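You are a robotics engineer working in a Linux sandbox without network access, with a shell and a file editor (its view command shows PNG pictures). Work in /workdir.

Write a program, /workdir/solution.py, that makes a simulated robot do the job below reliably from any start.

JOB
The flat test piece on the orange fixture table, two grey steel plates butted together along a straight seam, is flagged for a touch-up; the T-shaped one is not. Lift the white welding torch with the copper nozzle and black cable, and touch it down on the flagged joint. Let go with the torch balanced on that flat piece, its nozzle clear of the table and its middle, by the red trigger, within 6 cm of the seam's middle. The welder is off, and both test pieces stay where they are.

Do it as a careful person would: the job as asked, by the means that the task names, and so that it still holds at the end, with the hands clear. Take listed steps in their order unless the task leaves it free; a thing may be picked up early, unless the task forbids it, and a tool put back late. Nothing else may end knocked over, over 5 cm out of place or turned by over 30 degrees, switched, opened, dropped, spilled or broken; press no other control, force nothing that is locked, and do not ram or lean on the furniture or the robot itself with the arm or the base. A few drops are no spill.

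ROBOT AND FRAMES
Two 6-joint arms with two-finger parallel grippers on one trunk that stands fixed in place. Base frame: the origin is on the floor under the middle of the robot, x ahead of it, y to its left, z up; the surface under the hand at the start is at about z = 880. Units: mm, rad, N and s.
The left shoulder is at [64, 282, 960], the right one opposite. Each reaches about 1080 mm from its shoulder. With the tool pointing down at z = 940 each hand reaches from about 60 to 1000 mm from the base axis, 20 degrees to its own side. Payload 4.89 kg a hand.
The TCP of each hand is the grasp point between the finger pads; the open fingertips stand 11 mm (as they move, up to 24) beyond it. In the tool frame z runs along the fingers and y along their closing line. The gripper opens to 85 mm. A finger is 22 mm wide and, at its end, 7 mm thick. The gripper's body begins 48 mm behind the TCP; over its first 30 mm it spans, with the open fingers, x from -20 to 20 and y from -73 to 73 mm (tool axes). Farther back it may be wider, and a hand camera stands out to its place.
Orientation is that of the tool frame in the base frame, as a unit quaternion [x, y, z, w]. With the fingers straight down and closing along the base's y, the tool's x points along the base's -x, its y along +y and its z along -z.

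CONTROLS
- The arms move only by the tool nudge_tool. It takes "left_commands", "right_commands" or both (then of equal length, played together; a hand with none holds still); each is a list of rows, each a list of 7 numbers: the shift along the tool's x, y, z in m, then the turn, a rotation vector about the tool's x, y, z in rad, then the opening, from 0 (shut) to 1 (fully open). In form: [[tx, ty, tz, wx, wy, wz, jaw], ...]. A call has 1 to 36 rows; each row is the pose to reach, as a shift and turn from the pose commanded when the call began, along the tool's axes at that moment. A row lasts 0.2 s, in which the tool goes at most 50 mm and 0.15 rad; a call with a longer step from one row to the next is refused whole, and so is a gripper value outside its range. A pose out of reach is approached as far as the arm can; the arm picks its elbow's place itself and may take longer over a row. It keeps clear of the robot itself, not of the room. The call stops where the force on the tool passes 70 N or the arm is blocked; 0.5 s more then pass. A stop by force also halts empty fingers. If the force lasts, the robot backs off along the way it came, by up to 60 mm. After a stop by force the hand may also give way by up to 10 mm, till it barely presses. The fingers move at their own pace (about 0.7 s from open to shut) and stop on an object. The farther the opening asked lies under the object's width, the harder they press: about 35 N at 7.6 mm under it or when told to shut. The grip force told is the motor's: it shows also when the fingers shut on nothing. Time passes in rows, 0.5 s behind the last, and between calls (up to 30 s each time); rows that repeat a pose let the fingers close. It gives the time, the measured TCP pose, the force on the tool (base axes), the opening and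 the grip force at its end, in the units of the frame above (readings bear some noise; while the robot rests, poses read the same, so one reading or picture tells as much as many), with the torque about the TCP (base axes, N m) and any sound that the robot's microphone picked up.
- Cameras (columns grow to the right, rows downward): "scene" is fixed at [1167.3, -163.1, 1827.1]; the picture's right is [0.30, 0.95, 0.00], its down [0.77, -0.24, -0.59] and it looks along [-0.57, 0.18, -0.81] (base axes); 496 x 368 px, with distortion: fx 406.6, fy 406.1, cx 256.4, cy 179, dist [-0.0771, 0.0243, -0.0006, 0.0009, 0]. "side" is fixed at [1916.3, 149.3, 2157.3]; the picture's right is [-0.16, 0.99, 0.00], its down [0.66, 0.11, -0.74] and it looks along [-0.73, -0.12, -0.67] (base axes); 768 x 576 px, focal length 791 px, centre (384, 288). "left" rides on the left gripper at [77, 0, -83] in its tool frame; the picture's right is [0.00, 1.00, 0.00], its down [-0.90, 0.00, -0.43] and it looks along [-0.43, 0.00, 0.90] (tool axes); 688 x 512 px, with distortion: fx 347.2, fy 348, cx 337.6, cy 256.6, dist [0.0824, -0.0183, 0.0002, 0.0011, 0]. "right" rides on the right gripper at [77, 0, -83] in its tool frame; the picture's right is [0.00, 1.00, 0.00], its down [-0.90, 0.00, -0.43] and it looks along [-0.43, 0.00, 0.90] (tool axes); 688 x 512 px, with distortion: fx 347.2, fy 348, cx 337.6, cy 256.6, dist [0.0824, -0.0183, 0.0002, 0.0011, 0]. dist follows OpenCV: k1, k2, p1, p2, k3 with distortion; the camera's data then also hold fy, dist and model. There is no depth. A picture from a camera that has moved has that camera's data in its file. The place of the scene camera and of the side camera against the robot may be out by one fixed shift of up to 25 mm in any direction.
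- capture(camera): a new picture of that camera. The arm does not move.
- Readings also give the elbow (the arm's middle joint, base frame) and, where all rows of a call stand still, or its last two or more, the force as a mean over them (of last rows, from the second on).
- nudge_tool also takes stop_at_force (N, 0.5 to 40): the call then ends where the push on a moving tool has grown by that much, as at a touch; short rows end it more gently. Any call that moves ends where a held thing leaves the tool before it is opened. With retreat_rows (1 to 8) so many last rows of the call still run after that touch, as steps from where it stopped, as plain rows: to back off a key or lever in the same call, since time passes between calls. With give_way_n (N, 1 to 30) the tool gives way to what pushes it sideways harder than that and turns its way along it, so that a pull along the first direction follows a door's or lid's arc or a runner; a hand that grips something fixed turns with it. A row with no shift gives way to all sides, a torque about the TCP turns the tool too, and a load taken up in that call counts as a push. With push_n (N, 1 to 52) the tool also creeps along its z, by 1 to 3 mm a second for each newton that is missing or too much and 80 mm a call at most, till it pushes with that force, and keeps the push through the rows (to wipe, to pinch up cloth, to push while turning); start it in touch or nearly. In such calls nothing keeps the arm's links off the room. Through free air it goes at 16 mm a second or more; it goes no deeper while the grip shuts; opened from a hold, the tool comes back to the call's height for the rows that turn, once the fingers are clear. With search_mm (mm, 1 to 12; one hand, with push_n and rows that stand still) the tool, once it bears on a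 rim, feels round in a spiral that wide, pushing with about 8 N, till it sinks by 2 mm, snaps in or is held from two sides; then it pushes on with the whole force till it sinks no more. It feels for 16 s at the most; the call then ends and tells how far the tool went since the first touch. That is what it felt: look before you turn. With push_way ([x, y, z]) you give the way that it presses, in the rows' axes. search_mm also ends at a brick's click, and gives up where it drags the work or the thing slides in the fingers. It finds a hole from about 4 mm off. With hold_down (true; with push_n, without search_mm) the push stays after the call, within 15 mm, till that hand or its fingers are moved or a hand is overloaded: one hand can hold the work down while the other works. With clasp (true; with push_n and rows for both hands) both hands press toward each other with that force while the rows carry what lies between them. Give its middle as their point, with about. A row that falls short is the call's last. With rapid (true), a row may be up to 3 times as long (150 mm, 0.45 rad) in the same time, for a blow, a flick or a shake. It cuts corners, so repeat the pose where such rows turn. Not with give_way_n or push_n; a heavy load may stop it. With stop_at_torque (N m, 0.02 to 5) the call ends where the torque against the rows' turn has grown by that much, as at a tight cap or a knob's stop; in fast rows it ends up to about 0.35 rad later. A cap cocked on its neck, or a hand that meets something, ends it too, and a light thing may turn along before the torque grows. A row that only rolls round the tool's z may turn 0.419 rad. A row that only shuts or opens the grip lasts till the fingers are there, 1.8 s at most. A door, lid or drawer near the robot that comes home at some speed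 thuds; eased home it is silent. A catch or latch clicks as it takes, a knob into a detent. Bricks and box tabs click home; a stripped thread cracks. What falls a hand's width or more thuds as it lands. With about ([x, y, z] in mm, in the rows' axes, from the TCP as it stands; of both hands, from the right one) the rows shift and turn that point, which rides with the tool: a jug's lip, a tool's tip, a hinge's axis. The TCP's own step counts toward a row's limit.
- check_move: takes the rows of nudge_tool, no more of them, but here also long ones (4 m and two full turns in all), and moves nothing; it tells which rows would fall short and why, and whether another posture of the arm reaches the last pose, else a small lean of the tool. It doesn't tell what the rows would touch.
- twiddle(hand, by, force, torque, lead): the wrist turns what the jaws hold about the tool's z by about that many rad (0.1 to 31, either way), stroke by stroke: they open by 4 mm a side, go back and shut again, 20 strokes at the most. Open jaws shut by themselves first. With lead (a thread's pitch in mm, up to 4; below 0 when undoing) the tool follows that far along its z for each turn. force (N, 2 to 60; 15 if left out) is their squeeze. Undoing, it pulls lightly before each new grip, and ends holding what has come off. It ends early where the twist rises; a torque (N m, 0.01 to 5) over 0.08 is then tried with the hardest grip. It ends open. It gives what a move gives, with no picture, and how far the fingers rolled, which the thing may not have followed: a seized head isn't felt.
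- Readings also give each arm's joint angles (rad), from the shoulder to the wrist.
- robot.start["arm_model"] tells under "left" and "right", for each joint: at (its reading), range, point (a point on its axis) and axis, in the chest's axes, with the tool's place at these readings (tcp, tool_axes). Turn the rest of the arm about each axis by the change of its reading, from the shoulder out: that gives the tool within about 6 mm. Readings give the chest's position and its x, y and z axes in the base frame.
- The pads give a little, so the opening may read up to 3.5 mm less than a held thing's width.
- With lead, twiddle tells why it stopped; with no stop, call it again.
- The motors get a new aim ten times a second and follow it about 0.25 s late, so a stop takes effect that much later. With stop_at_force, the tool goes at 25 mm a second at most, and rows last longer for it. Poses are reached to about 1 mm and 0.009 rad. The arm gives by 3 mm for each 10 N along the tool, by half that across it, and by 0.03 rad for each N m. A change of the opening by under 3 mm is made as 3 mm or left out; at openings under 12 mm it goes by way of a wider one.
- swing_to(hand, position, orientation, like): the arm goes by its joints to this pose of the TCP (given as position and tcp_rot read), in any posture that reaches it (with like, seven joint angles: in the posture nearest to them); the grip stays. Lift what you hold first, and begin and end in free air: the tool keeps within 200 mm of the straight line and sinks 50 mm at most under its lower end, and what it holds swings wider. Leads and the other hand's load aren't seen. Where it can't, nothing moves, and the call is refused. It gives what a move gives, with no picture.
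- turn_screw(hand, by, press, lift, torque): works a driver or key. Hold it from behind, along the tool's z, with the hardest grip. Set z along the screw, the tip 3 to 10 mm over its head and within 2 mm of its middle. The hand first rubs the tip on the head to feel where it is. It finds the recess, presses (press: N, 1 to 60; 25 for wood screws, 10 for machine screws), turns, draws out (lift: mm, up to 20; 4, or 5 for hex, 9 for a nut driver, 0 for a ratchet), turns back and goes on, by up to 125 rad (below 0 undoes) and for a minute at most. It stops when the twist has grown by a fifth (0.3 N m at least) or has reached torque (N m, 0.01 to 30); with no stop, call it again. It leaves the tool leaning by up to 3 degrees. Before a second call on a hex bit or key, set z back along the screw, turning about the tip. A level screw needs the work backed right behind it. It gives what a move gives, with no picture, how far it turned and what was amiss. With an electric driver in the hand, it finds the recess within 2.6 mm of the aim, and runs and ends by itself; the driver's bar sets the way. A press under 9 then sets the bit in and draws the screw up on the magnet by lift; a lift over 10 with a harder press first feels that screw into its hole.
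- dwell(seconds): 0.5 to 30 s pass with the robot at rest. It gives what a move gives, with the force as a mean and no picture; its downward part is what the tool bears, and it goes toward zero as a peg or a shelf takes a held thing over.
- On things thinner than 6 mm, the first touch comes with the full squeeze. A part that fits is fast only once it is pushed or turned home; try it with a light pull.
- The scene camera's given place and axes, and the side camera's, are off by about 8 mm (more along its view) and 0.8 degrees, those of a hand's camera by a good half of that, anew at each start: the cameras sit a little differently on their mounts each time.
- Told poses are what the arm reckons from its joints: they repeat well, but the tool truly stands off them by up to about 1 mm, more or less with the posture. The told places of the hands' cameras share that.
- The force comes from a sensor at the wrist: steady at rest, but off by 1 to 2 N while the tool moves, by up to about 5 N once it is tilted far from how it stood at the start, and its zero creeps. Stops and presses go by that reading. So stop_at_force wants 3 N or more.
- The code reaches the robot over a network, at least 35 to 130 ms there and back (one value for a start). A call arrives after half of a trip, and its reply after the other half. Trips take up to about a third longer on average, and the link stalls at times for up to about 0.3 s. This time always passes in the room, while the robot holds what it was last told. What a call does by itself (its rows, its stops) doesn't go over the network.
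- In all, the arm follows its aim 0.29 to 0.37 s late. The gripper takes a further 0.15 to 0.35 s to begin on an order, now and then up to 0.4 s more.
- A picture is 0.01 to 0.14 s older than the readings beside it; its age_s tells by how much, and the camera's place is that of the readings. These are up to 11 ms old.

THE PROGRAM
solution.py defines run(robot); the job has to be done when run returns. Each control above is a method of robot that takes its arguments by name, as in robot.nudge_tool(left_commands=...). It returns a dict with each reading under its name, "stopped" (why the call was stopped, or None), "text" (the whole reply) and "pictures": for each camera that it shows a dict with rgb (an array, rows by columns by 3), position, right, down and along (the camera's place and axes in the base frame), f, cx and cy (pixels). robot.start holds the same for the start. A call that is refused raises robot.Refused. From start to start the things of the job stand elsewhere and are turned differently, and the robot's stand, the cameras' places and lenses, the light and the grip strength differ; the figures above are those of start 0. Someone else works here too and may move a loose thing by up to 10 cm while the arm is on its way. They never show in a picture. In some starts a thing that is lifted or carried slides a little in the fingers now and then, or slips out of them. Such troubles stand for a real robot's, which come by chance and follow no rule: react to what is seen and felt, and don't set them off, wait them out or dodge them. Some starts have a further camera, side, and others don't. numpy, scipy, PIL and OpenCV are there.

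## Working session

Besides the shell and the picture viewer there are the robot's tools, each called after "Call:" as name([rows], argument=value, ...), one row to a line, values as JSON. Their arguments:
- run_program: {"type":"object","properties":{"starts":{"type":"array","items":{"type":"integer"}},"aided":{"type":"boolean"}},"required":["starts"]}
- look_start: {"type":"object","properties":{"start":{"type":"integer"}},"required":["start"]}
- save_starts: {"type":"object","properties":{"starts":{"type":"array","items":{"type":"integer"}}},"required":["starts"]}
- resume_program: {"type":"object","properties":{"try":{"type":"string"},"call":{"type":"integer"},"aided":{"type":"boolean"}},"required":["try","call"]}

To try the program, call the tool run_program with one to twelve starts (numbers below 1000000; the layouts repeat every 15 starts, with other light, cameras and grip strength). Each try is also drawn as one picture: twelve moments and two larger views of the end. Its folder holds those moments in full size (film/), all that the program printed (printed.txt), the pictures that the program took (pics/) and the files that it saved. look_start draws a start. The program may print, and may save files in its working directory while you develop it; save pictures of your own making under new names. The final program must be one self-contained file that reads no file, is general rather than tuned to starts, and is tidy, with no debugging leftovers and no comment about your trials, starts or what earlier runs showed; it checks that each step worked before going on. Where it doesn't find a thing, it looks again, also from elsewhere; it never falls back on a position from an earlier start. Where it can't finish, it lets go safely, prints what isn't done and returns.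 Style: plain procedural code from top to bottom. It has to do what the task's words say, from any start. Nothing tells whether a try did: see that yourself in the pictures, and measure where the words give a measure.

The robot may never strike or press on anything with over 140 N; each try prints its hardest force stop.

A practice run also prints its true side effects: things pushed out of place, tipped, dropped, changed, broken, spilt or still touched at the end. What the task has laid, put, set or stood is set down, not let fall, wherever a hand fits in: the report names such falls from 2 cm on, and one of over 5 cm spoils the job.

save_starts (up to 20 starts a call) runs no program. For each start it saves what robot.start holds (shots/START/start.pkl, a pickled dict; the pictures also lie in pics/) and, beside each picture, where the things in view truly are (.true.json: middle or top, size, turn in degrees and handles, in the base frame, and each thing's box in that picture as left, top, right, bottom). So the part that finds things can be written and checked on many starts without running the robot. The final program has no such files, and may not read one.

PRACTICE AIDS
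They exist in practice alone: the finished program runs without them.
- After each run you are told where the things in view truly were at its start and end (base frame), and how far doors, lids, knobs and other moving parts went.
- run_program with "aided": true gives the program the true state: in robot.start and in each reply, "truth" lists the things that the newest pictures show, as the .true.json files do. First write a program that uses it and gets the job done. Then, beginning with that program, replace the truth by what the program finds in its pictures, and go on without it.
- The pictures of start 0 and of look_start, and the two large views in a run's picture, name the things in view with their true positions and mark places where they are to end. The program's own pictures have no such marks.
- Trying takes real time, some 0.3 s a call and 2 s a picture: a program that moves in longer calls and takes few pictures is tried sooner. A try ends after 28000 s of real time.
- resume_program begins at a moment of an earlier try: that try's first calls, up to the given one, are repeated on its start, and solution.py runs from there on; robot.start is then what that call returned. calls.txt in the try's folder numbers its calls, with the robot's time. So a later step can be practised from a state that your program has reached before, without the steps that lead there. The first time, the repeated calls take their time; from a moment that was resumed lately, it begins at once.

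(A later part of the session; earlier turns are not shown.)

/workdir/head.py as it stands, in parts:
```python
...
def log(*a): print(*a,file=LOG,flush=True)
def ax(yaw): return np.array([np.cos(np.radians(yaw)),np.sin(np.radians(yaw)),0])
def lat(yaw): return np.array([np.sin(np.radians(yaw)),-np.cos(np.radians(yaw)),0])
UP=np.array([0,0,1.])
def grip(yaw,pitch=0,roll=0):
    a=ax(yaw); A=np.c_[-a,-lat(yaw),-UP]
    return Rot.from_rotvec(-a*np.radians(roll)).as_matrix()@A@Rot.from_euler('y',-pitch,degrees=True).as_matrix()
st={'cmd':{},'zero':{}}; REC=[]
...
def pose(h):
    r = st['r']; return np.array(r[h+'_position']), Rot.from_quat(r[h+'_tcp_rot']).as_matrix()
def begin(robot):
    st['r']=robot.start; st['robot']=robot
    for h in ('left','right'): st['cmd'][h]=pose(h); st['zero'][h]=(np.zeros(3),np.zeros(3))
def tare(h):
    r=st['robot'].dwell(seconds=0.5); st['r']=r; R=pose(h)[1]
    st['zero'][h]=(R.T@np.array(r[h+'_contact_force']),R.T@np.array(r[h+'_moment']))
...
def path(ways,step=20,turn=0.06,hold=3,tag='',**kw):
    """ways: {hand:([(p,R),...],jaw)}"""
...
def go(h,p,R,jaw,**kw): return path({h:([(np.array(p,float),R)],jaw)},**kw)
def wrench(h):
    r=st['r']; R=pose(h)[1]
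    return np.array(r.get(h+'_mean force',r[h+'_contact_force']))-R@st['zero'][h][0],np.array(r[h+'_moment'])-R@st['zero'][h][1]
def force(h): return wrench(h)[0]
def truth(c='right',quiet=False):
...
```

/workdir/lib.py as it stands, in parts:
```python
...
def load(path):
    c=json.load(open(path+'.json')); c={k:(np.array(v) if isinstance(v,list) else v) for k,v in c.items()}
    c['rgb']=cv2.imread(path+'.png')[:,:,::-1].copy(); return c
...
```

Call:
run_program(starts=[2,5,13,4], aided=true)

```text
start 2: the program ran to its end; ended at 91 s after 54 calls; force stops 0; side effects: none; picture: runs/019_start2/film.png
truly, at the start (base frame, mm): welding torch middle [869.0, -214.0, 896.0], turned -50.0 degrees; butt joint test piece middle [545.0, 58.0, 884.0], turned -132.0 degrees; steel beam workpiece middle [722.0, 215.0, 925.0], turned -90.0 degrees; clamp piston rod middle [540.0, -435.0, 968.0], slid to -0.1 (shut -4.0, open 50.0); toggle clamp arm middle [630.0, -435.0, 1013.0], turned to -0.1 degrees (shut -3.0, open 78.0); T-joint test piece middle [495.0, 390.0, 902.0], turned -90.0 degrees; clamp valve lever middle [309.0, -306.0, 848.0], turned to 50.0 degrees (shut -50.0, open 50.0); side pusher valve lever middle [309.0, -151.0, 848.0], turned to 50.0 degrees (shut -50.0, open 50.0); side pusher pad middle [807.0, 425.0, 930.0], slid to 1.0 (shut -22.0, open 3.0); side pusher pad middle [807.0, -35.0, 930.0], slid to 1.0 (shut -22.0, open 3.0); welding torch nozzle middle [834.0, -353.0, 896.0], turned -50.0 degrees; end pusher valve lever middle [309.0, -499.0, 848.0], turned to -50.0 degrees (shut -50.0, open 50.0)
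truly, at the end (base frame, mm): welding torch middle [529.0, 54.0, 901.0], turned -51.0 degrees; butt joint test piece middle [545.0, 58.0, 884.0], turned -132.0 degrees; welding torch trigger middle [540.0, 93.0, 902.0], slid to -0.0 (shut 0.0, open 4.0); steel beam workpiece middle [722.0, 215.0, 925.0], turned -90.0 degrees; welding torch nozzle middle [492.0, -85.0, 899.0], turned -51.0 degrees; side pusher pad middle [807.0, -35.0, 930.0], slid to 1.0 (shut -22.0, open 3.0); T-joint test piece middle [495.0, 390.0, 902.0], turned -90.0 degrees; side pusher pad middle [807.0, 425.0, 930.0], slid to 1.0 (shut -22.0, open 3.0); side pusher valve lever middle [309.0, -151.0, 848.0], turned to 50.0 degrees (shut -50.0, open 50.0)
truly, parts that move: clamp piston rod slides from -4 (shut) to 50 (open) mm: -0.1 at the start, -0.1 to -0.1 on the way, -0.1 at the end; toggle clamp arm turns from -3 (shut) to 78 (open) degrees: -0.1 at the start, -0.1 to -0.1 on the way, -0.1 at the end; clamp valve lever turns from -50 (shut) to 50 (open) degrees: 50 at the start, 50 to 50 on the way, 50 at the end; side pusher valve lever turns from -50 (shut) to 50 (open) degrees: 50 at the start, 50 to 50 on the way, 50 at the end; side pusher pad slides from -22 (shut) to 3 (open) mm: 1 at the start, 1 to 1 on the way, 1 at the end; end pusher valve lever turns from -50 (shut) to 50 (open) degrees: -50 at the start, -50 to -50 on the way, -50 at the end; welding torch trigger slides from 0 (shut) to 4 (open) mm: -0 at the start, -0 to -0 on the way, -0 at the end; toggle clamp arm turns from -3 (shut) to 78 (open) degrees: -0.1 at the start, -0.1 to -0.1 on the way, -0.1 at the end

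start 5: the program ran to its end; ended at 90 s after 52 calls; force stops 0; side effects: none; picture: runs/019_start5/film.png
truly, at the start (base frame, mm): welding torch middle [869.0, -214.0, 896.0], turned -50.0 degrees; butt joint test piece middle [550.0, 171.0, 884.0], turned -162.0 degrees; clamp piston rod middle [540.0, -435.0, 968.0], slid to -0.1 (shut -4.0, open 50.0); toggle clamp arm middle [630.0, -435.0, 1013.0], turned to -0.1 degrees (shut -3.0, open 78.0); steel beam workpiece middle [722.0, 215.0, 925.0], turned -90.0 degrees; T-joint test piece middle [495.0, 390.0, 902.0], turned -90.0 degrees; clamp valve lever middle [309.0, -306.0, 848.0], turned to 50.0 degrees (shut -50.0, open 50.0); side pusher valve lever middle [309.0, -151.0, 848.0], turned to 50.0 degrees (shut -50.0, open 50.0); welding torch nozzle middle [834.0, -353.0, 896.0], turned -50.0 degrees; side pusher pad middle [807.0, -35.0, 930.0], slid to 1.0 (shut -22.0, open 3.0); end pusher valve lever middle [309.0, -499.0, 848.0], turned to -50.0 degrees (shut -50.0, open 50.0)
truly, at the end (base frame, mm): welding torch middle [534.0, 167.0, 901.0], turned -48.0 degrees; butt joint test piece middle [550.0, 171.0, 884.0], turned -162.0 degrees; welding torch trigger middle [544.0, 206.0, 902.0], slid to -0.0 (shut 0.0, open 4.0); steel beam workpiece middle [722.0, 215.0, 925.0], turned -90.0 degrees; T-joint test piece middle [495.0, 390.0, 902.0], turned -90.0 degrees; welding torch nozzle middle [503.0, 26.0, 898.0], turned -49.0 degrees; side pusher pad middle [807.0, 425.0, 930.0], slid to 1.0 (shut -22.0, open 3.0); side pusher pad middle [807.0, -35.0, 930.0], slid to 1.0 (shut -22.0, open 3.0); toggle clamp arm middle [631.0, 795.0, 1013.0], turned to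 -0.1 degrees (shut -3.0, open 78.0); toggle clamp arm middle [981.0, 795.0, 1013.0], turned to -0.1 degrees (shut -3.0, open 78.0); clamp piston rod middle [890.0, 795.0, 968.0], slid to -0.1 (shut -4.0, open 50.0)
truly, parts that move: clamp piston rod slides from -4 (shut) to 50 (open) mm: -0.1 at the start, -0.1 to -0.1 on the way, -0.1 at the end; toggle clamp arm turns from -3 (shut) to 78 (open) degrees: -0.1 at the start, -0.1 to -0.1 on the way, -0.1 at the end; clamp valve lever turns from -50 (shut) to 50 (open) degrees: 50 at the start, 50 to 50 on the way, 50 at the end; side pusher valve lever turns from -50 (shut) to 50 (open) degrees: 50 at the start, 50 to 50 on the way, 50 at the end; side pusher pad slides from -22 (shut) to 3 (open) mm: 1 at the start, 1 to 1 on the way, 1 at the end; end pusher valve lever turns from -50 (shut) to 50 (open) degrees: -50 at the start, -50 to -50 on the way, -50 at the end; welding torch trigger slides from 0 (shut) to 4 (open) mm: -0 at the start, -0 to -0 on the way, -0 at the end; toggle clamp arm turns from -3 (shut) to 78 (open) degrees: -0.1 at the start, -0.1 to -0.1 on the way, -0.1 at the end

start 13: the program ran to its end; ended at 92 s after 58 calls; force stops 0; side effects: none; picture: runs/019_start13/film.png
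truly, at the start (base frame, mm): welding torch middle [869.0, -164.0, 896.0], turned -50.0 degrees; butt joint test piece middle [503.0, 180.0, 884.0], turned -20.0 degrees; clamp piston rod middle [540.0, -385.0, 968.0], slid to -0.1 (shut -4.0, open 50.0); toggle clamp arm middle [631.0, -385.0, 1013.0], turned to -0.1 degrees (shut -3.0, open 78.0); steel beam workpiece middle [722.0, 265.0, 925.0], turned -90.0 degrees; T-joint test piece middle [495.0, 440.0, 902.0], turned -90.0 degrees; clamp valve lever middle [309.0, -256.0, 848.0], turned to 50.0 degrees (shut -50.0, open 50.0); side pusher valve lever middle [309.0, -101.0, 848.0], turned to 50.0 degrees (shut -50.0, open 50.0); welding torch nozzle middle [834.0, -303.0, 896.0], turned -50.0 degrees; end pusher valve lever middle [309.0, -449.0, 848.0], turned to -50.0 degrees (shut -50.0, open 50.0); side pusher pad middle [807.0, 15.0, 930.0], slid to 1.0 (shut -22.0, open 3.0); side pusher pad middle [807.0, -465.0, 930.0], slid to 1.0 (shut -22.0, open 3.0); side pusher pad middle [807.0, 475.0, 930.0], slid to 1.0 (shut -22.0, open 3.0); clamp piston rod middle [890.0, -385.0, 968.0], slid to -0.1 (shut -4.0, open 50.0); welding torch trigger middle [880.0, -125.0, 896.0], slid to -0.0 (shut 0.0, open 4.0)
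truly, at the end (base frame, mm): welding torch middle [486.0, 178.0, 903.0], turned -58.0 degrees; butt joint test piece middle [503.0, 180.0, 884.0], turned -20.0 degrees; welding torch trigger middle [502.0, 214.0, 903.0], slid to -0.0 (shut 0.0, open 4.0); steel beam workpiece middle [722.0, 265.0, 925.0], turned -90.0 degrees; T-joint test piece middle [495.0, 440.0, 902.0], turned -90.0 degrees; welding torch nozzle middle [431.0, 45.0, 900.0], turned -58.0 degrees; side pusher pad middle [807.0, 475.0, 930.0], slid to 1.0 (shut -22.0, open 3.0); side pusher pad middle [807.0, 15.0, 930.0], slid to 1.0 (shut -22.0, open 3.0); toggle clamp arm middle [631.0, 845.0, 1013.0], turned to -0.1 degrees (shut -3.0, open 78.0); toggle clamp arm middle [981.0, 845.0, 1013.0], turned to -0.1 degrees (shut -3.0, open 78.0); clamp piston rod middle [890.0, 845.0, 968.0], slid to -0.1 (shut -4.0, open 50.0)
truly, parts that move: clamp piston rod slides from -4 (shut) to 50 (open) mm: -0.1 at the start, -0.1 to -0.1 on the way, -0.1 at the end; toggle clamp arm turns from -3 (shut) to 78 (open) degrees: -0.1 at the start, -0.1 to -0.1 on the way, -0.1 at the end; clamp valve lever turns from -50 (shut) to 50 (open) degrees: 50 at the start, 50 to 50 on the way, 50 at the end; side pusher valve lever turns from -50 (shut) to 50 (open) degrees: 50 at the start, 50 to 50 on the way, 50 at the end; end pusher valve lever turns from -50 (shut) to 50 (open) degrees: -50 at the start, -50 to -50 on the way, -50 at the end; side pusher pad slides from -22 (shut) to 3 (open) mm: 1 at the start, 1 to 1 on the way, 1 at the end; welding torch trigger slides from 0 (shut) to 4 (open) mm: -0 at the start, -0 to -0 on the way, -0 at the end; toggle clamp arm turns from -3 (shut) to 78 (open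) degrees: -0.1 at the start, -0.1 to -0.1 on the way, -0.1 at the end

start 4: the program ran to its end; ended at 16 s after 9 calls; force stops 0; side effects: none; picture: runs/019_start4/film.png
truly, at the start (base frame, mm): welding torch middle [819.0, -263.0, 896.0], turned -50.0 degrees; butt joint test piece middle [398.0, -45.0, 884.0], turned -132.0 degrees; toggle clamp arm middle [581.0, -485.0, 1013.0], turned to -0.1 degrees (shut -3.0, open 78.0); clamp piston rod middle [490.0, -485.0, 968.0], slid to -0.1 (shut -4.0, open 50.0); steel beam workpiece middle [671.0, 165.0, 925.0], turned -90.0 degrees; side pusher pad middle [757.0, -85.0, 930.0], slid to 1.0 (shut -22.0, open 3.0); welding torch nozzle middle [784.0, -403.0, 896.0], turned -50.0 degrees; T-joint test piece middle [445.0, 340.0, 902.0], turned -90.0 degrees; clamp piston rod middle [840.0, -485.0, 968.0], slid to -0.1 (shut -4.0, open 50.0); side pusher pad middle [757.0, -565.0, 930.0], slid to 1.0 (shut -22.0, open 3.0); welding torch trigger middle [830.0, -225.0, 896.0], slid to -0.0 (shut 0.0, open 4.0); side pusher valve lever middle [259.0, -201.0, 848.0], turned to 50.0 degrees (shut -50.0, open 50.0); toggle clamp arm middle [931.0, -485.0, 1013.0], turned to -0.1 degrees (shut -3.0, open 78.0)
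truly, at the end (base frame, mm): welding torch middle [815.0, -259.0, 897.0], turned -52.0 degrees; butt joint test piece middle [398.0, -45.0, 884.0], turned -132.0 degrees; welding torch trigger middle [827.0, -221.0, 898.0], slid to -0.0 (shut 0.0, open 4.0); side pusher pad middle [757.0, -85.0, 930.0], slid to 1.0 (shut -22.0, open 3.0); welding torch nozzle middle [774.0, -397.0, 891.0], turned -52.0 degrees; side pusher pad middle [1107.0, -85.0, 930.0], slid to 1.0 (shut -22.0, open 3.0); side pusher pad middle [757.0, 375.0, 930.0], slid to 1.0 (shut -22.0, open 3.0); clamp piston rod middle [840.0, -485.0, 968.0], slid to -0.1 (shut -4.0, open 50.0); toggle clamp arm middle [931.0, -485.0, 1013.0], turned to -0.1 degrees (shut -3.0, open 78.0); steel beam workpiece middle [1021.0, 165.0, 925.0], turned -90.0 degrees; steel beam workpiece middle [671.0, 165.0, 925.0], turned -90.0 degrees; toggle clamp arm middle [581.0, -485.0, 1013.0], turned to -0.1 degrees (shut -3.0, open 78.0)
truly, parts that move: toggle clamp arm turns from -3 (shut) to 78 (open) degrees: -0.1 at the start, -0.1 to -0.1 on the way, -0.1 at the end; clamp piston rod slides from -4 (shut) to 50 (open) mm: -0.1 at the start, -0.1 to -0.1 on the way, -0.1 at the end; side pusher pad slides from -22 (shut) to 3 (open) mm: 1 at the start, 1 to 1 on the way, 1 at the end; welding torch trigger slides from 0 (shut) to 4 (open) mm: -0 at the start, -0 to -0 on the way, -0 at the end; side pusher valve lever turns from -50 (shut) to 50 (open) degrees: 50 at the start, 50 to 50 on the way, 50 at the end; toggle clamp arm turns from -3 (shut) to 78 (open) degrees: -0.1 at the start, -0.1 to -0.1 on the way, -0.1 at the end; toggle clamp arm turns from -3 (shut) to 78 (open) degrees: -0.1 at the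 start, -0.1 to -0.1 on the way, -0.1 at the end
```

```bash
cd /workdir; for d in runs/019*; do echo $d; grep -v "^shut\|^{\|^grip" $d/log.txt | cut -c1-200; done
```

```text
runs/019_start13
carry   t20 R 413,30,991 y28 w36 F 9.4,4.5,-14.0 M 0.36,0.26,-0.31  T 419,33,979 ypr 27,4.1,11 clr 82 nz 970
cable [ 915.  115. 1006.] 13 18 1.17
half    t37 R 442,178,1029 y50 w36 F 5.1,1.5,-13.2 M -0.08,0.26,-0.22 | L 874,408,1082 y19 w15 F 1.7,8.1,-2.3 M 0.05,-0.25,-0.34  T 446,182,1017 ypr 50,5.4,10 clr 114 nz 1003
over    t41 R 470,325,1029 y72 w36 F 3.9,1.5,-12.3 M -0.15,-0.02,-0.14 | L 798,667,1083 y25 w15 F 2.2,14.4,-1.4 M 0.09,-0.18,-0.71  T 473,331,1017 ypr 71,5.1,10 clr 115 nz 1004
above   t44 R 540,246,946 y72 w36 F 4.3,1.2,-11.3 M -0.28,0.01,-0.21 | L 866,555,1058 y12 w15 F -0.4,5.1,0.4 M -0.07,0.08,0.28  T 543,251,933 ypr 72,12.0,9 clr -0 nz 892
down    t46 R 541,246,926 y72 w36 F 5.5,1.5,-6.2 M -0.23,-0.14,-0.15 | L 866,556,1032 y12 w15 F -0.5,4.7,1.1 M -0.04,0.23,0.28  T 543,252,914 ypr 71,6.3,9 clr 5 nz 895 d 23
press   t47 R 541,246,923 y72 w36 F 6.5,1.3,-4.0 M -0.36,-0.11,-0.31 | L 866,555,1032 y12 w15 F -0.8,5.0,0.6 M -0.06,0.25,0.32  T 543,252,911 ypr 71,4.5,9 clr 10 nz 899 d 22
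press   t49 R 540,246,922 y72 w36 F 5.0,0.8,-0.3 M -0.48,-0.05,-0.32 | L 865,555,1032 y12 w15 F -0.9,5.1,0.4 M -0.03,0.31,0.33  T 543,252,910 ypr 71,4.2,8 clr 10 nz 899 d 23
press   t50 R 540,246,922 y72 w36 F 4.8,0.9,0.4 M -0.50,-0.02,-0.33 | L 865,555,1032 y12 w15 F -1.0,5.2,0.4 M -0.06,0.30,0.33  T 543,252,910 ypr 71,3.9,8 clr 11 nz 900 d 23
press   t52 R 541,246,921 y72 w36 F 6.2,-0.0,2.1 M -0.50,0.05,-0.40 | L 866,555,1032 y12 w15 F -1.6,5.4,0.1 M -0.02,0.29,0.37  T 543,252,909 ypr 71,3.4,8 clr 12 nz 901 d 22
ease    t55 R 540,246,919 y72 w36 F 2.7,-0.3,1.9 M -0.32,0.14,-0.03 | L 874,516,1040 y14 w15 F -2.4,1.3,-0.9 M 0.04,0.12,-0.05  T 543,251,907 ypr 72,1.4,8 clr 19 nz 907 d 23
ease    t58 R 539,245,919 y73 w36 F -0.4,-1.5,5.2 M -0.28,0.30,0.04 | L 884,501,1046 y10 w15 F -9.5,1.2,-3.9 M 0.02,0.19,0.28  T 542,251,908 ypr 72,2.2,8 clr 17 nz 905 d 23
ease    t61 R 540,244,919 y73 w36 F -2.4,-2.5,4.3 M -0.28,0.21,0.01 | L 884,490,1042 y10 w15 F -7.8,-0.3,-3.3 M -0.03,0.33,0.17  T 542,250,907 ypr 72,1.7,8 clr 18 nz 906 d 24
Lopen   t67 R 540,244,917 y72 w36 F -0.6,-1.7,2.0 M -0.19,0.08,0.06 | L 869,482,1021 y11 w85 F 1.7,-0.2,-0.1 M -0.00,-0.01,-0.04  T 542,250,906 ypr 72,0.1,8 clr 23 nz 911 d 24
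Lup     t69 R 540,244,917 y72 w36 F -0.6,-1.8,2.2 M -0.31,0.08,0.02 | L 818,474,1072 y12 w85 F 0.5,0.1,-0.7 M -0.00,-0.00,-0.01  T 542,250,906 ypr 72,0.1,8 clr 23 nz 911 d 23
Ropen   t71 R 540,244,916 y73 w44 F 0.2,0.0,-0.5 M 0.05,0.00,0.01  T 541,249,906 ypr 72,0.8,-4 clr 9 nz 900 d 21
        T 541,249,906 ypr 72,0.8,-4 clr 9 nz 900 d 21
runs/019_start2
carry   t20 R 414,-21,991 y28 w36 F 12.8,4.9,-11.1 M 0.37,-0.29,-0.32  T 419,-19,978 ypr 28,4.7,13 clr 80 nz 968
cable [ 915.   61. 1010.] 12 14 1.03
half    t38 R 458,93,1030 y54 w36 F 5.5,3.4,-11.5 M 0.14,0.09,-0.17 | L 877,336,1082 y19 w16 F 3.0,7.4,-2.6 M -0.16,-0.12,-0.39  T 462,97,1017 ypr 54,6.6,12 clr 110 nz 999
over    t42 R 504,207,1030 y79 w36 F 1.6,2.0,-11.8 M -0.04,0.20,-0.04 | L 792,566,1083 y25 w16 F 5.5,12.0,-1.1 M -0.09,-0.09,-0.61  T 505,212,1016 ypr 79,6.5,11 clr 108 nz 998
above   t45 R 573,127,946 y79 w36 F 2.8,0.6,-9.8 M -0.19,-0.15,-0.17 | L 860,454,1058 y13 w16 F 1.2,2.8,1.4 M -0.04,0.36,0.33  T 575,132,931 ypr 79,11.7,9 clr -1 nz 891
down    t47 R 574,128,926 y79 w36 F 3.7,0.2,-4.3 M -0.38,-0.05,-0.13 | L 860,454,1033 y13 w16 F 1.1,2.3,1.8 M -0.09,0.51,0.33  T 575,133,913 ypr 79,5.8,9 clr 6 nz 896 d 24
press   t49 R 574,128,924 y79 w36 F 3.9,0.0,-2.5 M -0.25,-0.04,-0.10 | L 860,454,1033 y13 w16 F 0.4,2.5,1.6 M -0.08,0.58,0.35  T 576,134,911 ypr 79,4.5,9 clr 10 nz 899 d 22
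press   t50 R 574,128,923 y79 w36 F 4.4,-1.4,1.7 M -0.28,0.02,-0.13 | L 860,454,1033 y13 w16 F 0.3,2.5,1.5 M -0.05,0.52,0.38  T 576,134,910 ypr 79,4.3,9 clr 10 nz 899 d 22
ease    t54 R 574,128,922 y80 w36 F 3.1,-2.1,-0.1 M -0.31,0.04,0.14 | L 867,434,1050 y15 w16 F -6.6,0.5,-2.4 M -0.02,0.06,0.07  T 575,133,909 ypr 79,3.3,9 clr 13 nz 902 d 23
ease    t57 R 574,126,920 y80 w36 F 0.2,-0.1,-0.1 M -0.29,0.06,0.14 | L 867,436,1045 y12 w16 F -7.2,1.7,-1.8 M -0.20,0.17,0.18  T 575,132,908 ypr 80,2.2,8 clr 16 nz 905 d 23
ease    t60 R 574,126,920 y80 w36 F -0.1,-1.5,-0.1 M -0.48,0.13,0.01 | L 867,435,1046 y11 w16 F -8.0,2.2,-2.4 M -0.21,0.25,0.29  T 575,132,908 ypr 80,2.1,7 clr 16 nz 905 d 23
Lopen   t66 R 574,126,919 y80 w36 F -1.8,-1.1,-2.7 M -0.37,0.09,0.07 | L 848,413,1026 y14 w85 F 1.4,-1.1,0.6 M -0.17,0.03,-0.12  T 575,131,907 ypr 80,1.3,7 clr 19 nz 907 d 23
Lup     t68 R 574,126,919 y80 w36 F -0.8,-1.0,-1.9 M -0.42,-0.06,0.06 | L 799,403,1079 y14 w85 F -0.6,-1.0,-0.2 M -0.12,0.12,-0.11  T 575,131,907 ypr 80,1.3,7 clr 19 nz 907 d 23
Ropen   t70 R 574,126,919 y79 w44 F 0.2,0.0,-0.3 M 0.02,0.03,-0.02  T 573,132,906 ypr 79,0.1,-9 clr 6 nz 899 d 19
        T 573,132,906 ypr 79,0.1,-9 clr 6 nz 899 d 19
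runs/019_start4
carry   t14 R 853,-189,990 y76 w6 F 0.1,-0.8,-0.9 M -0.10,0.06,-0.06 stopped in row 5 (right hand): the held thing left the tool; the comma T 862,-183,899 ypr 78,2.3,2 clr 1 nz 891
OFF left [1268.  165. 1140.] [ 899.7  351.4 1174.7] ['left hand out of reach, approached as far as the arm can: row 7 (row 7: joint 3 at its end (1 is at the shoulder); short by 23.0 mm and 0.0 rad)']
runs/019_start5
carry   t20 R 413,-20,991 y28 w36 F 11.7,4.5,-11.4 M 0.39,-0.09,-0.30  T 419,-18,976 ypr 28,4.5,13 clr 79 nz 967
cable [ 915.   70. 1008.] 13 16 1.13
half    t39 R 460,150,1029 y54 w36 F 5.2,2.0,-10.7 M -0.04,0.05,-0.24 | L 877,399,1083 y19 w17 F 2.2,8.6,-2.2 M -0.10,-0.04,-0.51  T 464,155,1014 ypr 54,8.0,11 clr 100 nz 990
over    t43 R 508,321,1029 y80 w36 F 3.3,0.4,-10.6 M -0.22,-0.15,-0.12 | L 791,680,1084 y25 w18 F 2.7,15.7,-1.4 M -0.03,-0.05,-0.81  T 509,327,1013 ypr 80,8.9,10 clr 94 nz 985
above   t46 R 578,240,945 y80 w36 F -0.2,-2.4,-11.8 M -0.42,-0.46,0.15 | L 859,570,1001 y12 w16 F 3.1,1.1,4.5 M -0.17,0.17,-0.33  T 579,246,929 ypr 80,7.4,10 clr 17 nz 907
down    t48 R 577,241,927 y80 w36 F 2.1,-1.6,-2.2 M -0.31,-0.20,0.28 | L 858,571,978 y12 w16 F 1.3,1.4,6.5 M -0.03,0.17,-0.23  T 579,247,911 ypr 81,4.7,11 clr 11 nz 900 d 23
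press   t50 R 577,241,925 y81 w36 F 3.2,-1.0,1.3 M -0.31,-0.12,0.31 | L 858,571,978 y12 w16 F 0.6,1.5,6.6 M -0.07,0.15,-0.24  T 579,247,910 ypr 81,3.9,11 clr 14 nz 902 d 23
ease    t53 R 577,241,924 y80 w36 F 3.2,-1.3,-0.4 M -0.38,-0.18,0.26 | L 855,547,1024 y6 w16 F 4.9,2.6,2.9 M 0.02,-0.10,-0.13  T 579,247,909 ypr 81,2.8,10 clr 17 nz 905 d 24
ease    t56 R 577,240,921 y81 w36 F 0.7,-3.3,-2.2 M -0.29,-0.27,0.38 | L 854,508,1028 y4 w16 F 14.4,2.0,3.0 M 0.03,-0.31,-0.26  T 578,246,906 ypr 81,0.3,10 clr 25 nz 912 d 25
ease    t59 R 577,240,921 y81 w36 F 0.6,-4.1,-2.3 M -0.34,-0.28,0.27 | L 854,498,1037 y1 w16 F 17.1,1.4,1.6 M -0.06,-0.21,-0.14  T 578,246,906 ypr 81,0.2,10 clr 25 nz 912 d 25
Lopen   t66 R 576,240,922 y81 w36 F -1.0,-4.8,-0.8 M -0.29,-0.10,0.36 | L 872,488,1048 y-1 w85 F 0.6,-0.8,0.1 M -0.03,-0.09,-0.07  T 578,246,908 ypr 81,1.9,9 clr 19 nz 907 d 24
Lup     t68 R 576,240,922 y81 w36 F -0.9,-4.7,-0.7 M -0.30,-0.09,0.36 | L 847,489,1114 y-1 w85 F 0.7,-0.7,-0.4 M -0.06,-0.07,-0.08  T 578,246,908 ypr 81,1.9,9 clr 19 nz 907 d 24
Ropen   t70 R 577,239,922 y80 w44 F 0.2,-0.4,0.7 M -0.03,-0.07,-0.02  T 575,247,906 ypr 82,0.6,-8 clr 5 nz 898 d 19
        T 575,247,906 ypr 82,0.6,-8 clr 5 nz 898 d 19
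```

```bash
cd /workdir; cat head.py > solution.py; cat >> solution.py <<'E'
def run(robot):
    begin(robot)
    T={t['name']:t for t in robot.start['truth']}
    h0=np.array(T['welding torch']['handles'][0])
    path({'left':([(np.array([650,480,1200.]),grip(0))],1),'right':([(np.array([700,-150,1120.]),grip(80,20)),(h0+[0,0,100],grip(80,20))],.8)},step=45,turn=.14)
    for P,s,dz,ro in [(25,-5,9,0),(25,-5,9,-12),(15,-5,8,0),(15,-5,8,-12),(25,15,9,0),(25,30,9,0),(15,15,8,0),(15,30,8,0),(25,-5,6,0),(15,-5,6,0),(25,-5,9,0),(25,-5,9,0)]:
        T=truth('right',1); t=T['welding torch']; Y=t['yaw']+130; h=np.array(t['handles'][0])+s*ax(Y)
        go('right',h+[0,0,50],grip(Y,P),.8,step=45,hold=0); go('right',h+[0,0,dz],grip(Y,P),.8); tare('right')
        go('right',h+[0,0,dz],grip(Y,P),0,hold=5); truth('right',1); out=f"P{P} s{s} dz{dz} ro{ro} z0 {h[2]:.0f} Fz {force('right')[2]:.0f} w {st['r']['right_gripper_width']:.1f} f {st['r']['right_finger_force']:.0f}"
        for W in ([(h+[0,0,60],grip(Y,P,ro*.7))],[(h+[-20,0,135],grip(Y-8,P,ro))],[(h+[-70,20,140],grip(Y-25,P,ro))]):
            r=path({'right':(W,0)}); truth('right',1); x=REC[-1]; p,R=pose('right')
            if r['stopped']: break
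            a=x['ypr']; c=x['H']+s*(ax(a[0])+UP*np.sin(np.radians(a[1]))); M=wrench('right')[1]
            out+=f" | d{p[2]-c[2]:.0f} p{a[1]:.0f} r{a[2]:.0f} M{M@ax(a[0]):.2f},{M@lat(a[0]):.2f} w{r['right_gripper_width']:.1f}"
        log(out)
        H=h0+s*ax(80)
        if not r['stopped']: path({'right':([(H+[0,0,110],grip(80,P)),(H+[0,0,40],grip(80,P)),(H+[0,0,12],grip(80,P))],0)})
        p,R=st['cmd']['right']; go('right',p,R,.8,hold=4); go('right',h0+[0,0,100],grip(80,20),.8)
E
```

```text
(no output)
```

Call:
run_program(starts=[4], aided=true)

```text
start 4: the program ran to its end; ended at 223 s after 152 calls; force stops 0; side effects: torch/cap came off; picture: runs/020_start4/film.png
truly, at the start (base frame, mm): welding torch middle [819.0, -263.0, 896.0], turned -50.0 degrees; butt joint test piece middle [398.0, -45.0, 884.0], turned -132.0 degrees; toggle clamp arm middle [581.0, -485.0, 1013.0], turned to -0.1 degrees (shut -3.0, open 78.0); clamp piston rod middle [490.0, -485.0, 968.0], slid to -0.1 (shut -4.0, open 50.0); steel beam workpiece middle [671.0, 165.0, 925.0], turned -90.0 degrees; side pusher pad middle [757.0, -85.0, 930.0], slid to 1.0 (shut -22.0, open 3.0); welding torch nozzle middle [784.0, -403.0, 896.0], turned -50.0 degrees; T-joint test piece middle [445.0, 340.0, 902.0], turned -90.0 degrees; clamp piston rod middle [840.0, -485.0, 968.0], slid to -0.1 (shut -4.0, open 50.0); side pusher pad middle [757.0, -565.0, 930.0], slid to 1.0 (shut -22.0, open 3.0); welding torch trigger middle [830.0, -225.0, 896.0], slid to -0.0 (shut 0.0, open 4.0); side pusher valve lever middle [259.0, -201.0, 848.0], turned to 50.0 degrees (shut -50.0, open 50.0); toggle clamp arm middle [931.0, -485.0, 1013.0], turned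 to -0.1 degrees (shut -3.0, open 78.0)
truly, at the end (base frame, mm): welding torch middle [775.0, -260.0, 899.0], turned -59.0 degrees; butt joint test piece middle [398.0, -45.0, 884.0], turned -132.0 degrees; welding torch trigger middle [791.0, -224.0, 900.0], slid to -0.0 (shut 0.0, open 4.0); side pusher pad middle [757.0, -85.0, 930.0], slid to 1.0 (shut -22.0, open 3.0); side pusher pad middle [1107.0, -85.0, 930.0], slid to 1.0 (shut -22.0, open 3.0); welding torch nozzle middle [712.0, -397.0, 895.0], turned -55.0 degrees; clamp piston rod middle [840.0, -485.0, 968.0], slid to -0.1 (shut -4.0, open 50.0); toggle clamp arm middle [931.0, -485.0, 1013.0], turned to -0.1 degrees (shut -3.0, open 78.0); side pusher pad middle [757.0, 375.0, 930.0], slid to 1.0 (shut -22.0, open 3.0); toggle clamp arm middle [581.0, 745.0, 1013.0], turned to -0.1 degrees (shut -3.0, open 78.0); steel beam workpiece middle [1021.0, 165.0, 925.0], turned -90.0 degrees; clamp piston rod middle [490.0, 745.0, 968.0], slid to -0.1 (shut -4.0, open 50.0); T-joint test piece middle [445.0, 340.0, 902.0], turned -90.0 degrees; toggle clamp arm middle [581.0, -485.0, 1013.0], turned to -0.1 degrees (shut -3.0, open 78.0); steel beam workpiece middle [671.0, 165.0, 925.0], turned -90.0 degrees; side pusher pad middle [757.0, 820.0, 930.0], slid to 1.0 (shut -22.0, open 3.0)
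truly, parts that move: toggle clamp arm turns from -3 (shut) to 78 (open) degrees: -0.1 at the start, -0.1 to -0.1 on the way, -0.1 at the end; clamp piston rod slides from -4 (shut) to 50 (open) mm: -0.1 at the start, -0.1 to -0.1 on the way, -0.1 at the end; side pusher pad slides from -22 (shut) to 3 (open) mm: 1 at the start, 1 to 1 on the way, 1 at the end; welding torch trigger slides from 0 (shut) to 4 (open) mm: -0 at the start, -0 to -0 on the way, -0 at the end; side pusher valve lever turns from -50 (shut) to 50 (open) degrees: 50 at the start, 50 to 50 on the way, 50 at the end; toggle clamp arm turns from -3 (shut) to 78 (open) degrees: -0.1 at the start, -0.1 to -0.1 on the way, -0.1 at the end; toggle clamp arm turns from -3 (shut) to 78 (open) degrees: -0.1 at the start, -0.1 to -0.1 on the way, -0.1 at the end; toggle clamp arm turns from -3 (shut) to 78 (open) degrees: -0.1 at the start, -0.1 to -0.1 on the way, -0.1 at the end
```

```bash
cd /workdir; cat runs/020*/log.txt | cut -c1-200
```

```text
P25 s-5 dz9 ro0 z0 896 Fz -0 w 36.8 f 34 | d11 p8 r1 M0.23,-0.20 w36.8 | d9 p1 r2 M0.23,-0.25 w36.8 | d9 p1 r2 M0.15,-0.31 w36.8
        t36 R 863,-190,959 y79 w0 F -0.7,-1.0,-0.2 M -0.02,0.07,-0.01 stopped in row 5 (right hand): the held thing left the tool; the comma 
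P25 s-5 dz9 ro-12 z0 900 Fz 0 w 36.8 f 34
P15 s-5 dz8 ro0 z0 899 Fz -0 w 36.8 f 33 | d9 p9 r3 M0.22,-0.02 w36.8 | d11 p3 r10 M0.28,-0.08 w36.0 | d11 p3 r10 M0.17,-0.22 w36.0
        t76 R 843,-190,1028 y72 w21 F -0.7,-0.4,-0.5 M -0.05,0.11,-0.05 stopped in row 4 (right hand): the held thing left the tool; the comma 
P15 s-5 dz8 ro-12 z0 901 Fz -0 w 36.5 f 34 | d9 p13 r17 M0.11,0.07 w36.5
P25 s15 dz9 ro0 z0 900 Fz 0 w 36.8 f 34 | d11 p13 r8 M0.09,0.04 w36.5 | d15 p28 r3 M-0.09,-0.11 w39.1 | d18 p27 r-5 M-0.81,-0.30 w50.8
        t115 R 863,-176,959 y75 w24 F -0.7,-0.1,-0.9 M -0.00,0.14,-0.00 stopped in row 6 (right hand): the held thing left the tool; the comma 
P25 s30 dz9 ro0 z0 899 Fz -0 w 36.8 f 34
        t128 R 850,-181,960 y74 w0 F -1.0,-0.6,0.4 M -0.12,0.14,-0.06 stopped in row 6 (right hand): the held thing left the tool; the comma 
P15 s15 dz8 ro0 z0 899 Fz 0 w 36.8 f 34
        t141 R 852,-163,959 y74 w7 F -0.1,0.1,0.5 M 0.05,-0.05,0.01 stopped in row 6 (right hand): the held thing left the tool; the comma 
P15 s30 dz8 ro0 z0 899 Fz -0 w 36.8 f 33
P25 s-5 dz6 ro0 z0 898 Fz 1 w 36.8 f 33 | d10 p13 r5 M0.21,-0.20 w36.5 | d17 p30 r4 M-0.34,-0.17 w40.3 | d21 p29 r-5 M-0.77,-0.16 w55.1
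        t163 R 811,-179,1023 y63 w0 F 0.9,0.2,-0.2 M 0.04,-0.08,0.00 stopped in row 5 (right hand): the held thing left the tool; the comma 
P15 s-5 dz6 ro0 z0 899 Fz 0 w 36.5 f 34 | d11 p14 r12 M0.45,-0.16 w36.0 | d22 p31 r15 M-0.12,-0.30 w43.2 | d24 p31 r10 M-0.52,0.49 w58.3
        t183 R 780,-182,1032 y53 w0 F 0.2,0.1,0.0 M 0.03,-0.02,-0.00 stopped in row 3 (right hand): the held thing left the tool; the comma 
        t198 R 849,-200,969 y70 w0 F -0.3,0.3,-0.8 M 0.07,0.07,0.04 stopped in row 5 (right hand): the held thing left the tool; the comma 
P25 s-5 dz9 ro0 z0 909 Fz -1 w 38.3 f 34
        t217 R 778,-180,1050 y46 w14 F -0.6,-1.2,-0.0 M -0.14,0.11,-0.09 stopped in row 6 (right hand): the held thing left the tool; the comma 
P25 s-5 dz9 ro0 z0 909 Fz -0 w 38.3 f 34 | d15 p16 r11 M0.22,-0.27 w36.5 | d25 p32 r9 M-0.18,-0.33 w40.0
```

```bash
cd /workdir; P=runs/020_start4/pics; ls $P/*right.png | head -20 | xargs -n1 basename | tr '\n' ' '; python3 - <<'E'
import lib,cv2,numpy as np,glob
n=sorted(glob.glob('runs/020_start4/pics/*right.png'))
c=lib.load('runs/020_start4/pics/000_right'); print(c['position'])
f=sorted(glob.glob('runs/020_start4/film/*.png'))
ims=[cv2.imread(x) for x in (f[0],f[5],f[8])]+[cv2.imread(x) for x in glob.glob('runs/020_start4/pics/000_side.png')+sorted(glob.glob('runs/011_start4/pics/*left.png'))[1:2]+['shots/4/pics/000_right.png']]
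ims=[cv2.resize(i,(520,387)) for i in ims]; ims+=[ims[0]*0]*(6-len(ims))
cv2.imwrite('/tmp/m.png',np.vstack([np.hstack(ims[:3]),np.hstack(ims[3:6])]))
E
```

```text
000_right.png 002_right.png 009_right.png 011_right.png 013_right.png 016_right.png 021_right.png 027_right.png 030_right.png 033_right.png 040_right.png 042_right.png 044_right.png 047_right.png 053_right.png 059_right.png 061_right.png 063_right.png 067_right.png 073_right.png [ 497.1 -344.5 1272.2]
```

View /tmp/m.png

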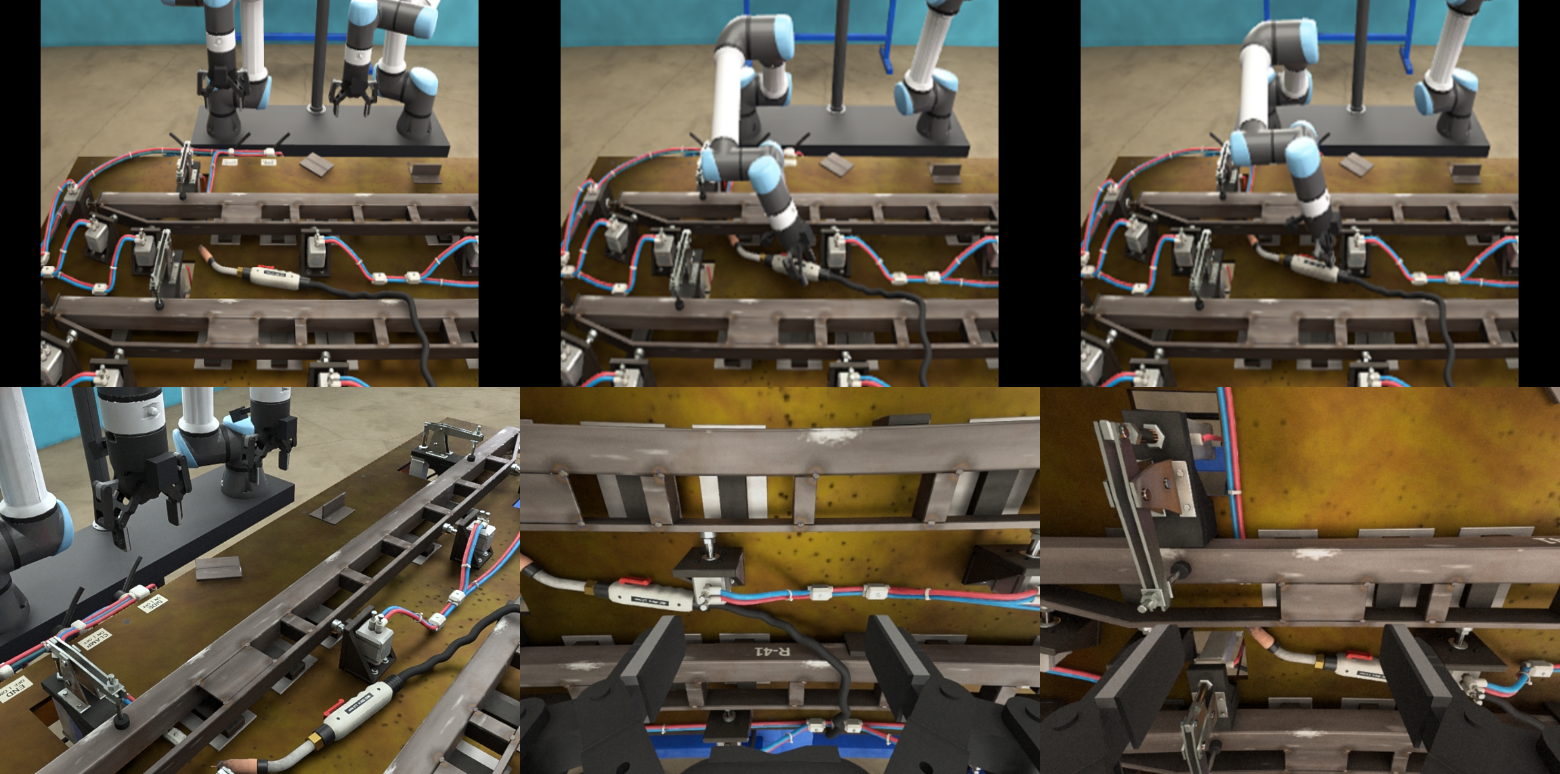

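```bash
cd /workdir; cat head.py > solution.py; cat >> solution.py <<'E'
def run(robot):
    begin(robot)
    T={t['name']:t for t in robot.start['truth']}
    h0=np.array(T['welding torch']['handles'][0]); off=h0-[913,-85,896]
    path({'left':([(np.array([650,480,1200.]),grip(0))],1),'right':([(np.array([700,-150,1120.]),grip(80,20)),(h0+[0,0,100],grip(80,20))],.8)},step=45,turn=.14)
    for P,s,dz,ro,pf in [(25,-5,9,0,0),(25,-5,9,-8,6),(15,-5,7,0,0),(25,-5,9,0,6),(25,-5,9,-8,0),(25,10,9,0,0),(25,-5,9,0,0)]:
        T=truth('right',1); t=T['welding torch']; Y=t['yaw']+130; h=np.array(t['handles'][0])+s*ax(Y); h[2]=896
        go('right',h+[0,0,50],grip(Y,P),.8,step=45,hold=0); go('right',h+[0,0,dz],grip(Y,P),.8); tare('right')
        go('right',h+[0,0,dz],grip(Y,P),0,hold=5); truth('right',1); out=f"P{P} s{s} dz{dz} ro{ro} pf{pf} Y{Y} {REC[-1]['ypr'].round()} Fz {force('right')[2]:.0f}"
        H=h0+s*ax(80); C=[(off+p,grip(y,P,ro)) for p,y in [((840,-65,1050),55),((740,-35,1050),40),((600,0,1040),31),((410-off[0],30,990),29)]]
        for W in ([(H+[5,0,16],grip(82,P+pf*.3)),(H+[5,0,45],grip(82,P+pf,ro*.5))],[(H+[5,0,90],grip(82,P+pf*.5,ro)),(H+[0,0,150],grip(80,P,ro))],C[:2],C[2:]):
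            r=path({'right':(W,0)}); truth('scene',1); truth('right',1); x=REC[-1]; p,R=pose('right')
            if r['stopped'] or 'ypr' not in x: break
            a=x['ypr']; c=x['H']+s*(ax(a[0])+UP*np.sin(np.radians(a[1]))); M=wrench('right')[1]
            out+=f" | d{p[2]-c[2]:.0f} p{a[1]:.0f} r{a[2]:.0f} M{M@ax(a[0]):.2f},{M@lat(a[0]):.2f}"
        log(out)
        if r['stopped']: return
        path({'right':(C[2::-1]+[(H+[15,0,150],grip(84,P)),(H+[15,0,40],grip(84,P)),(H+[5,0,13],grip(82,P))],0)})
        p,R=st['cmd']['right']; go('right',p,R,.8,hold=4); go('right',h0+[0,0,100],grip(80,20),.8)
E
```

```text
(no output)
```

Call:
run_program(starts=[4], aided=true)

```text
start 4: the program ran to its end; ended at 249 s after 149 calls; force stops 0; side effects: torch is still touched; picture: runs/021_start4/film.png
truly, at the start (base frame, mm): welding torch middle [819.0, -263.0, 896.0], turned -50.0 degrees; butt joint test piece middle [398.0, -45.0, 884.0], turned -132.0 degrees; toggle clamp arm middle [581.0, -485.0, 1013.0], turned to -0.1 degrees (shut -3.0, open 78.0); clamp piston rod middle [490.0, -485.0, 968.0], slid to -0.1 (shut -4.0, open 50.0); steel beam workpiece middle [671.0, 165.0, 925.0], turned -90.0 degrees; side pusher pad middle [757.0, -85.0, 930.0], slid to 1.0 (shut -22.0, open 3.0); welding torch nozzle middle [784.0, -403.0, 896.0], turned -50.0 degrees; T-joint test piece middle [445.0, 340.0, 902.0], turned -90.0 degrees; clamp piston rod middle [840.0, -485.0, 968.0], slid to -0.1 (shut -4.0, open 50.0); side pusher pad middle [757.0, -565.0, 930.0], slid to 1.0 (shut -22.0, open 3.0); welding torch trigger middle [830.0, -225.0, 896.0], slid to -0.0 (shut 0.0, open 4.0); side pusher valve lever middle [259.0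, -201.0, 848.0], turned to 50.0 degrees (shut -50.0, open 50.0); toggle clamp arm middle [931.0, -485.0, 1013.0], turned to -0.1 degrees (shut -3.0, open 78.0)
truly, at the end (base frame, mm): welding torch middle [332.0, -79.0, 947.0], turned -103.0 degrees; butt joint test piece middle [398.0, -45.0, 884.0], turned -132.0 degrees; welding torch trigger middle [369.0, -65.0, 949.0], slid to -0.0 (shut 0.0, open 4.0); welding torch nozzle middle [200.0, -135.0, 936.0], turned -103.0 degrees; side pusher valve lever middle [259.0, -201.0, 848.0], turned to 50.0 degrees (shut -50.0, open 50.0); side pusher pad middle [757.0, 375.0, 930.0], slid to 1.0 (shut -22.0, open 3.0); toggle clamp arm middle [581.0, 745.0, 1013.0], turned to -0.1 degrees (shut -3.0, open 78.0); steel beam workpiece middle [671.0, 165.0, 925.0], turned -90.0 degrees; clamp valve lever middle [259.0, -356.0, 848.0], turned to 50.0 degrees (shut -50.0, open 50.0); side pusher pad middle [757.0, -85.0, 930.0], slid to 1.0 (shut -22.0, open 3.0); clamp piston rod middle [490.0, 745.0, 968.0], slid to -0.1 (shut -4.0, open 50.0); T-joint test piece middle [445.0, 340.0, 902.0], turned -90.0 degrees; clamp piston rod middle [490.0, -485.0, 968.0], slid to -0.1 (shut -4.0, open 50.0); side pusher pad middle [757.0, 820.0, 930.0], slid to 1.0 (shut -22.0, open 3.0); toggle clamp arm middle [581.0, -485.0, 1013.0], turned to -0.1 degrees (shut -3.0, open 78.0)
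truly, parts that move: toggle clamp arm turns from -3 (shut) to 78 (open) degrees: -0.1 at the start, -0.1 to -0.1 on the way, -0.1 at the end; clamp piston rod slides from -4 (shut) to 50 (open) mm: -0.1 at the start, -0.1 to -0.1 on the way, -0.1 at the end; side pusher pad slides from -22 (shut) to 3 (open) mm: 1 at the start, 1 to 1 on the way, 1 at the end; welding torch trigger slides from 0 (shut) to 4 (open) mm: -0 at the start, -0 to -0 on the way, -0 at the end; side pusher valve lever turns from -50 (shut) to 50 (open) degrees: 50 at the start, 50 to 50 on the way, 50 at the end; toggle clamp arm turns from -3 (shut) to 78 (open) degrees: -0.1 at the start, -0.1 to -0.1 on the way, -0.1 at the end; toggle clamp arm turns from -3 (shut) to 78 (open) degrees: -0.1 at the start, -0.1 to -0.1 on the way, -0.1 at the end; toggle clamp arm turns from -3 (shut) to 78 (open) degrees: -0.1 at the start, -0.1 to -0.1 on the way, -0.1 at the end
```

```bash
cd /workdir; cat runs/021*/log.txt | cut -c1-200
```

```text
P25 s-5 dz9 ro0 pf0 Y80.0 [80.  0.  0.] Fz 1 | d11 p8 r1 M0.17,-0.09 | d10 p2 r1 M0.32,-0.36 | d10 p-1 r2 M0.17,-0.24 | d12 p5 r10 M0.31,-0.10
P25 s-5 dz9 ro-8 pf6 Y80.0 [80.  2.  0.] Fz 0 | d8 p11 r4 M0.21,-0.09 | d8 p4 r9 M0.30,-0.34 | d8 p1 r11 M0.24,-0.20 | d17 p3 r19 M0.14,0.13
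P15 s-5 dz7 ro0 pf0 Y81.0 [81.  3.  2.] Fz 3 | d6 p6 r3 M0.21,-0.12 | d8 p4 r9 M0.32,-0.31 | d7 p2 r10 M0.24,-0.39 | d7 p-1 r10 M0.22,0.11
P25 s-5 dz9 ro0 pf6 Y80.0 [80.  2. -0.] Fz 0 | d9 p10 r5 M0.13,-0.05 | d8 p2 r5 M0.28,-0.31 | d9 p-2 r8 M0.12,-0.15 | d11 p-0 r12 M0.12,0.24
P25 s-5 dz9 ro-8 pf0 Y80.0 [80.  3.  2.] Fz -0 | d7 p10 r7 M0.03,-0.14 | d9 p9 r15 M0.15,-0.44 | d14 p3 r20 M-0.10,-0.18 | d15 p4 r19 M0.05,0.12
P25 s10 dz9 ro0 pf0 Y81.0 [80.  2.  2.] Fz -0 | d6 p10 r4 M0.33,-0.02 | d6 p10 r3 M0.43,-0.39 | d8 p5 r10 M0.21,-0.31 | d12 p7 r12 M0.28,0.04
OFF right [410. -70. 990.] [410.1 -71.9 968.8] []
```

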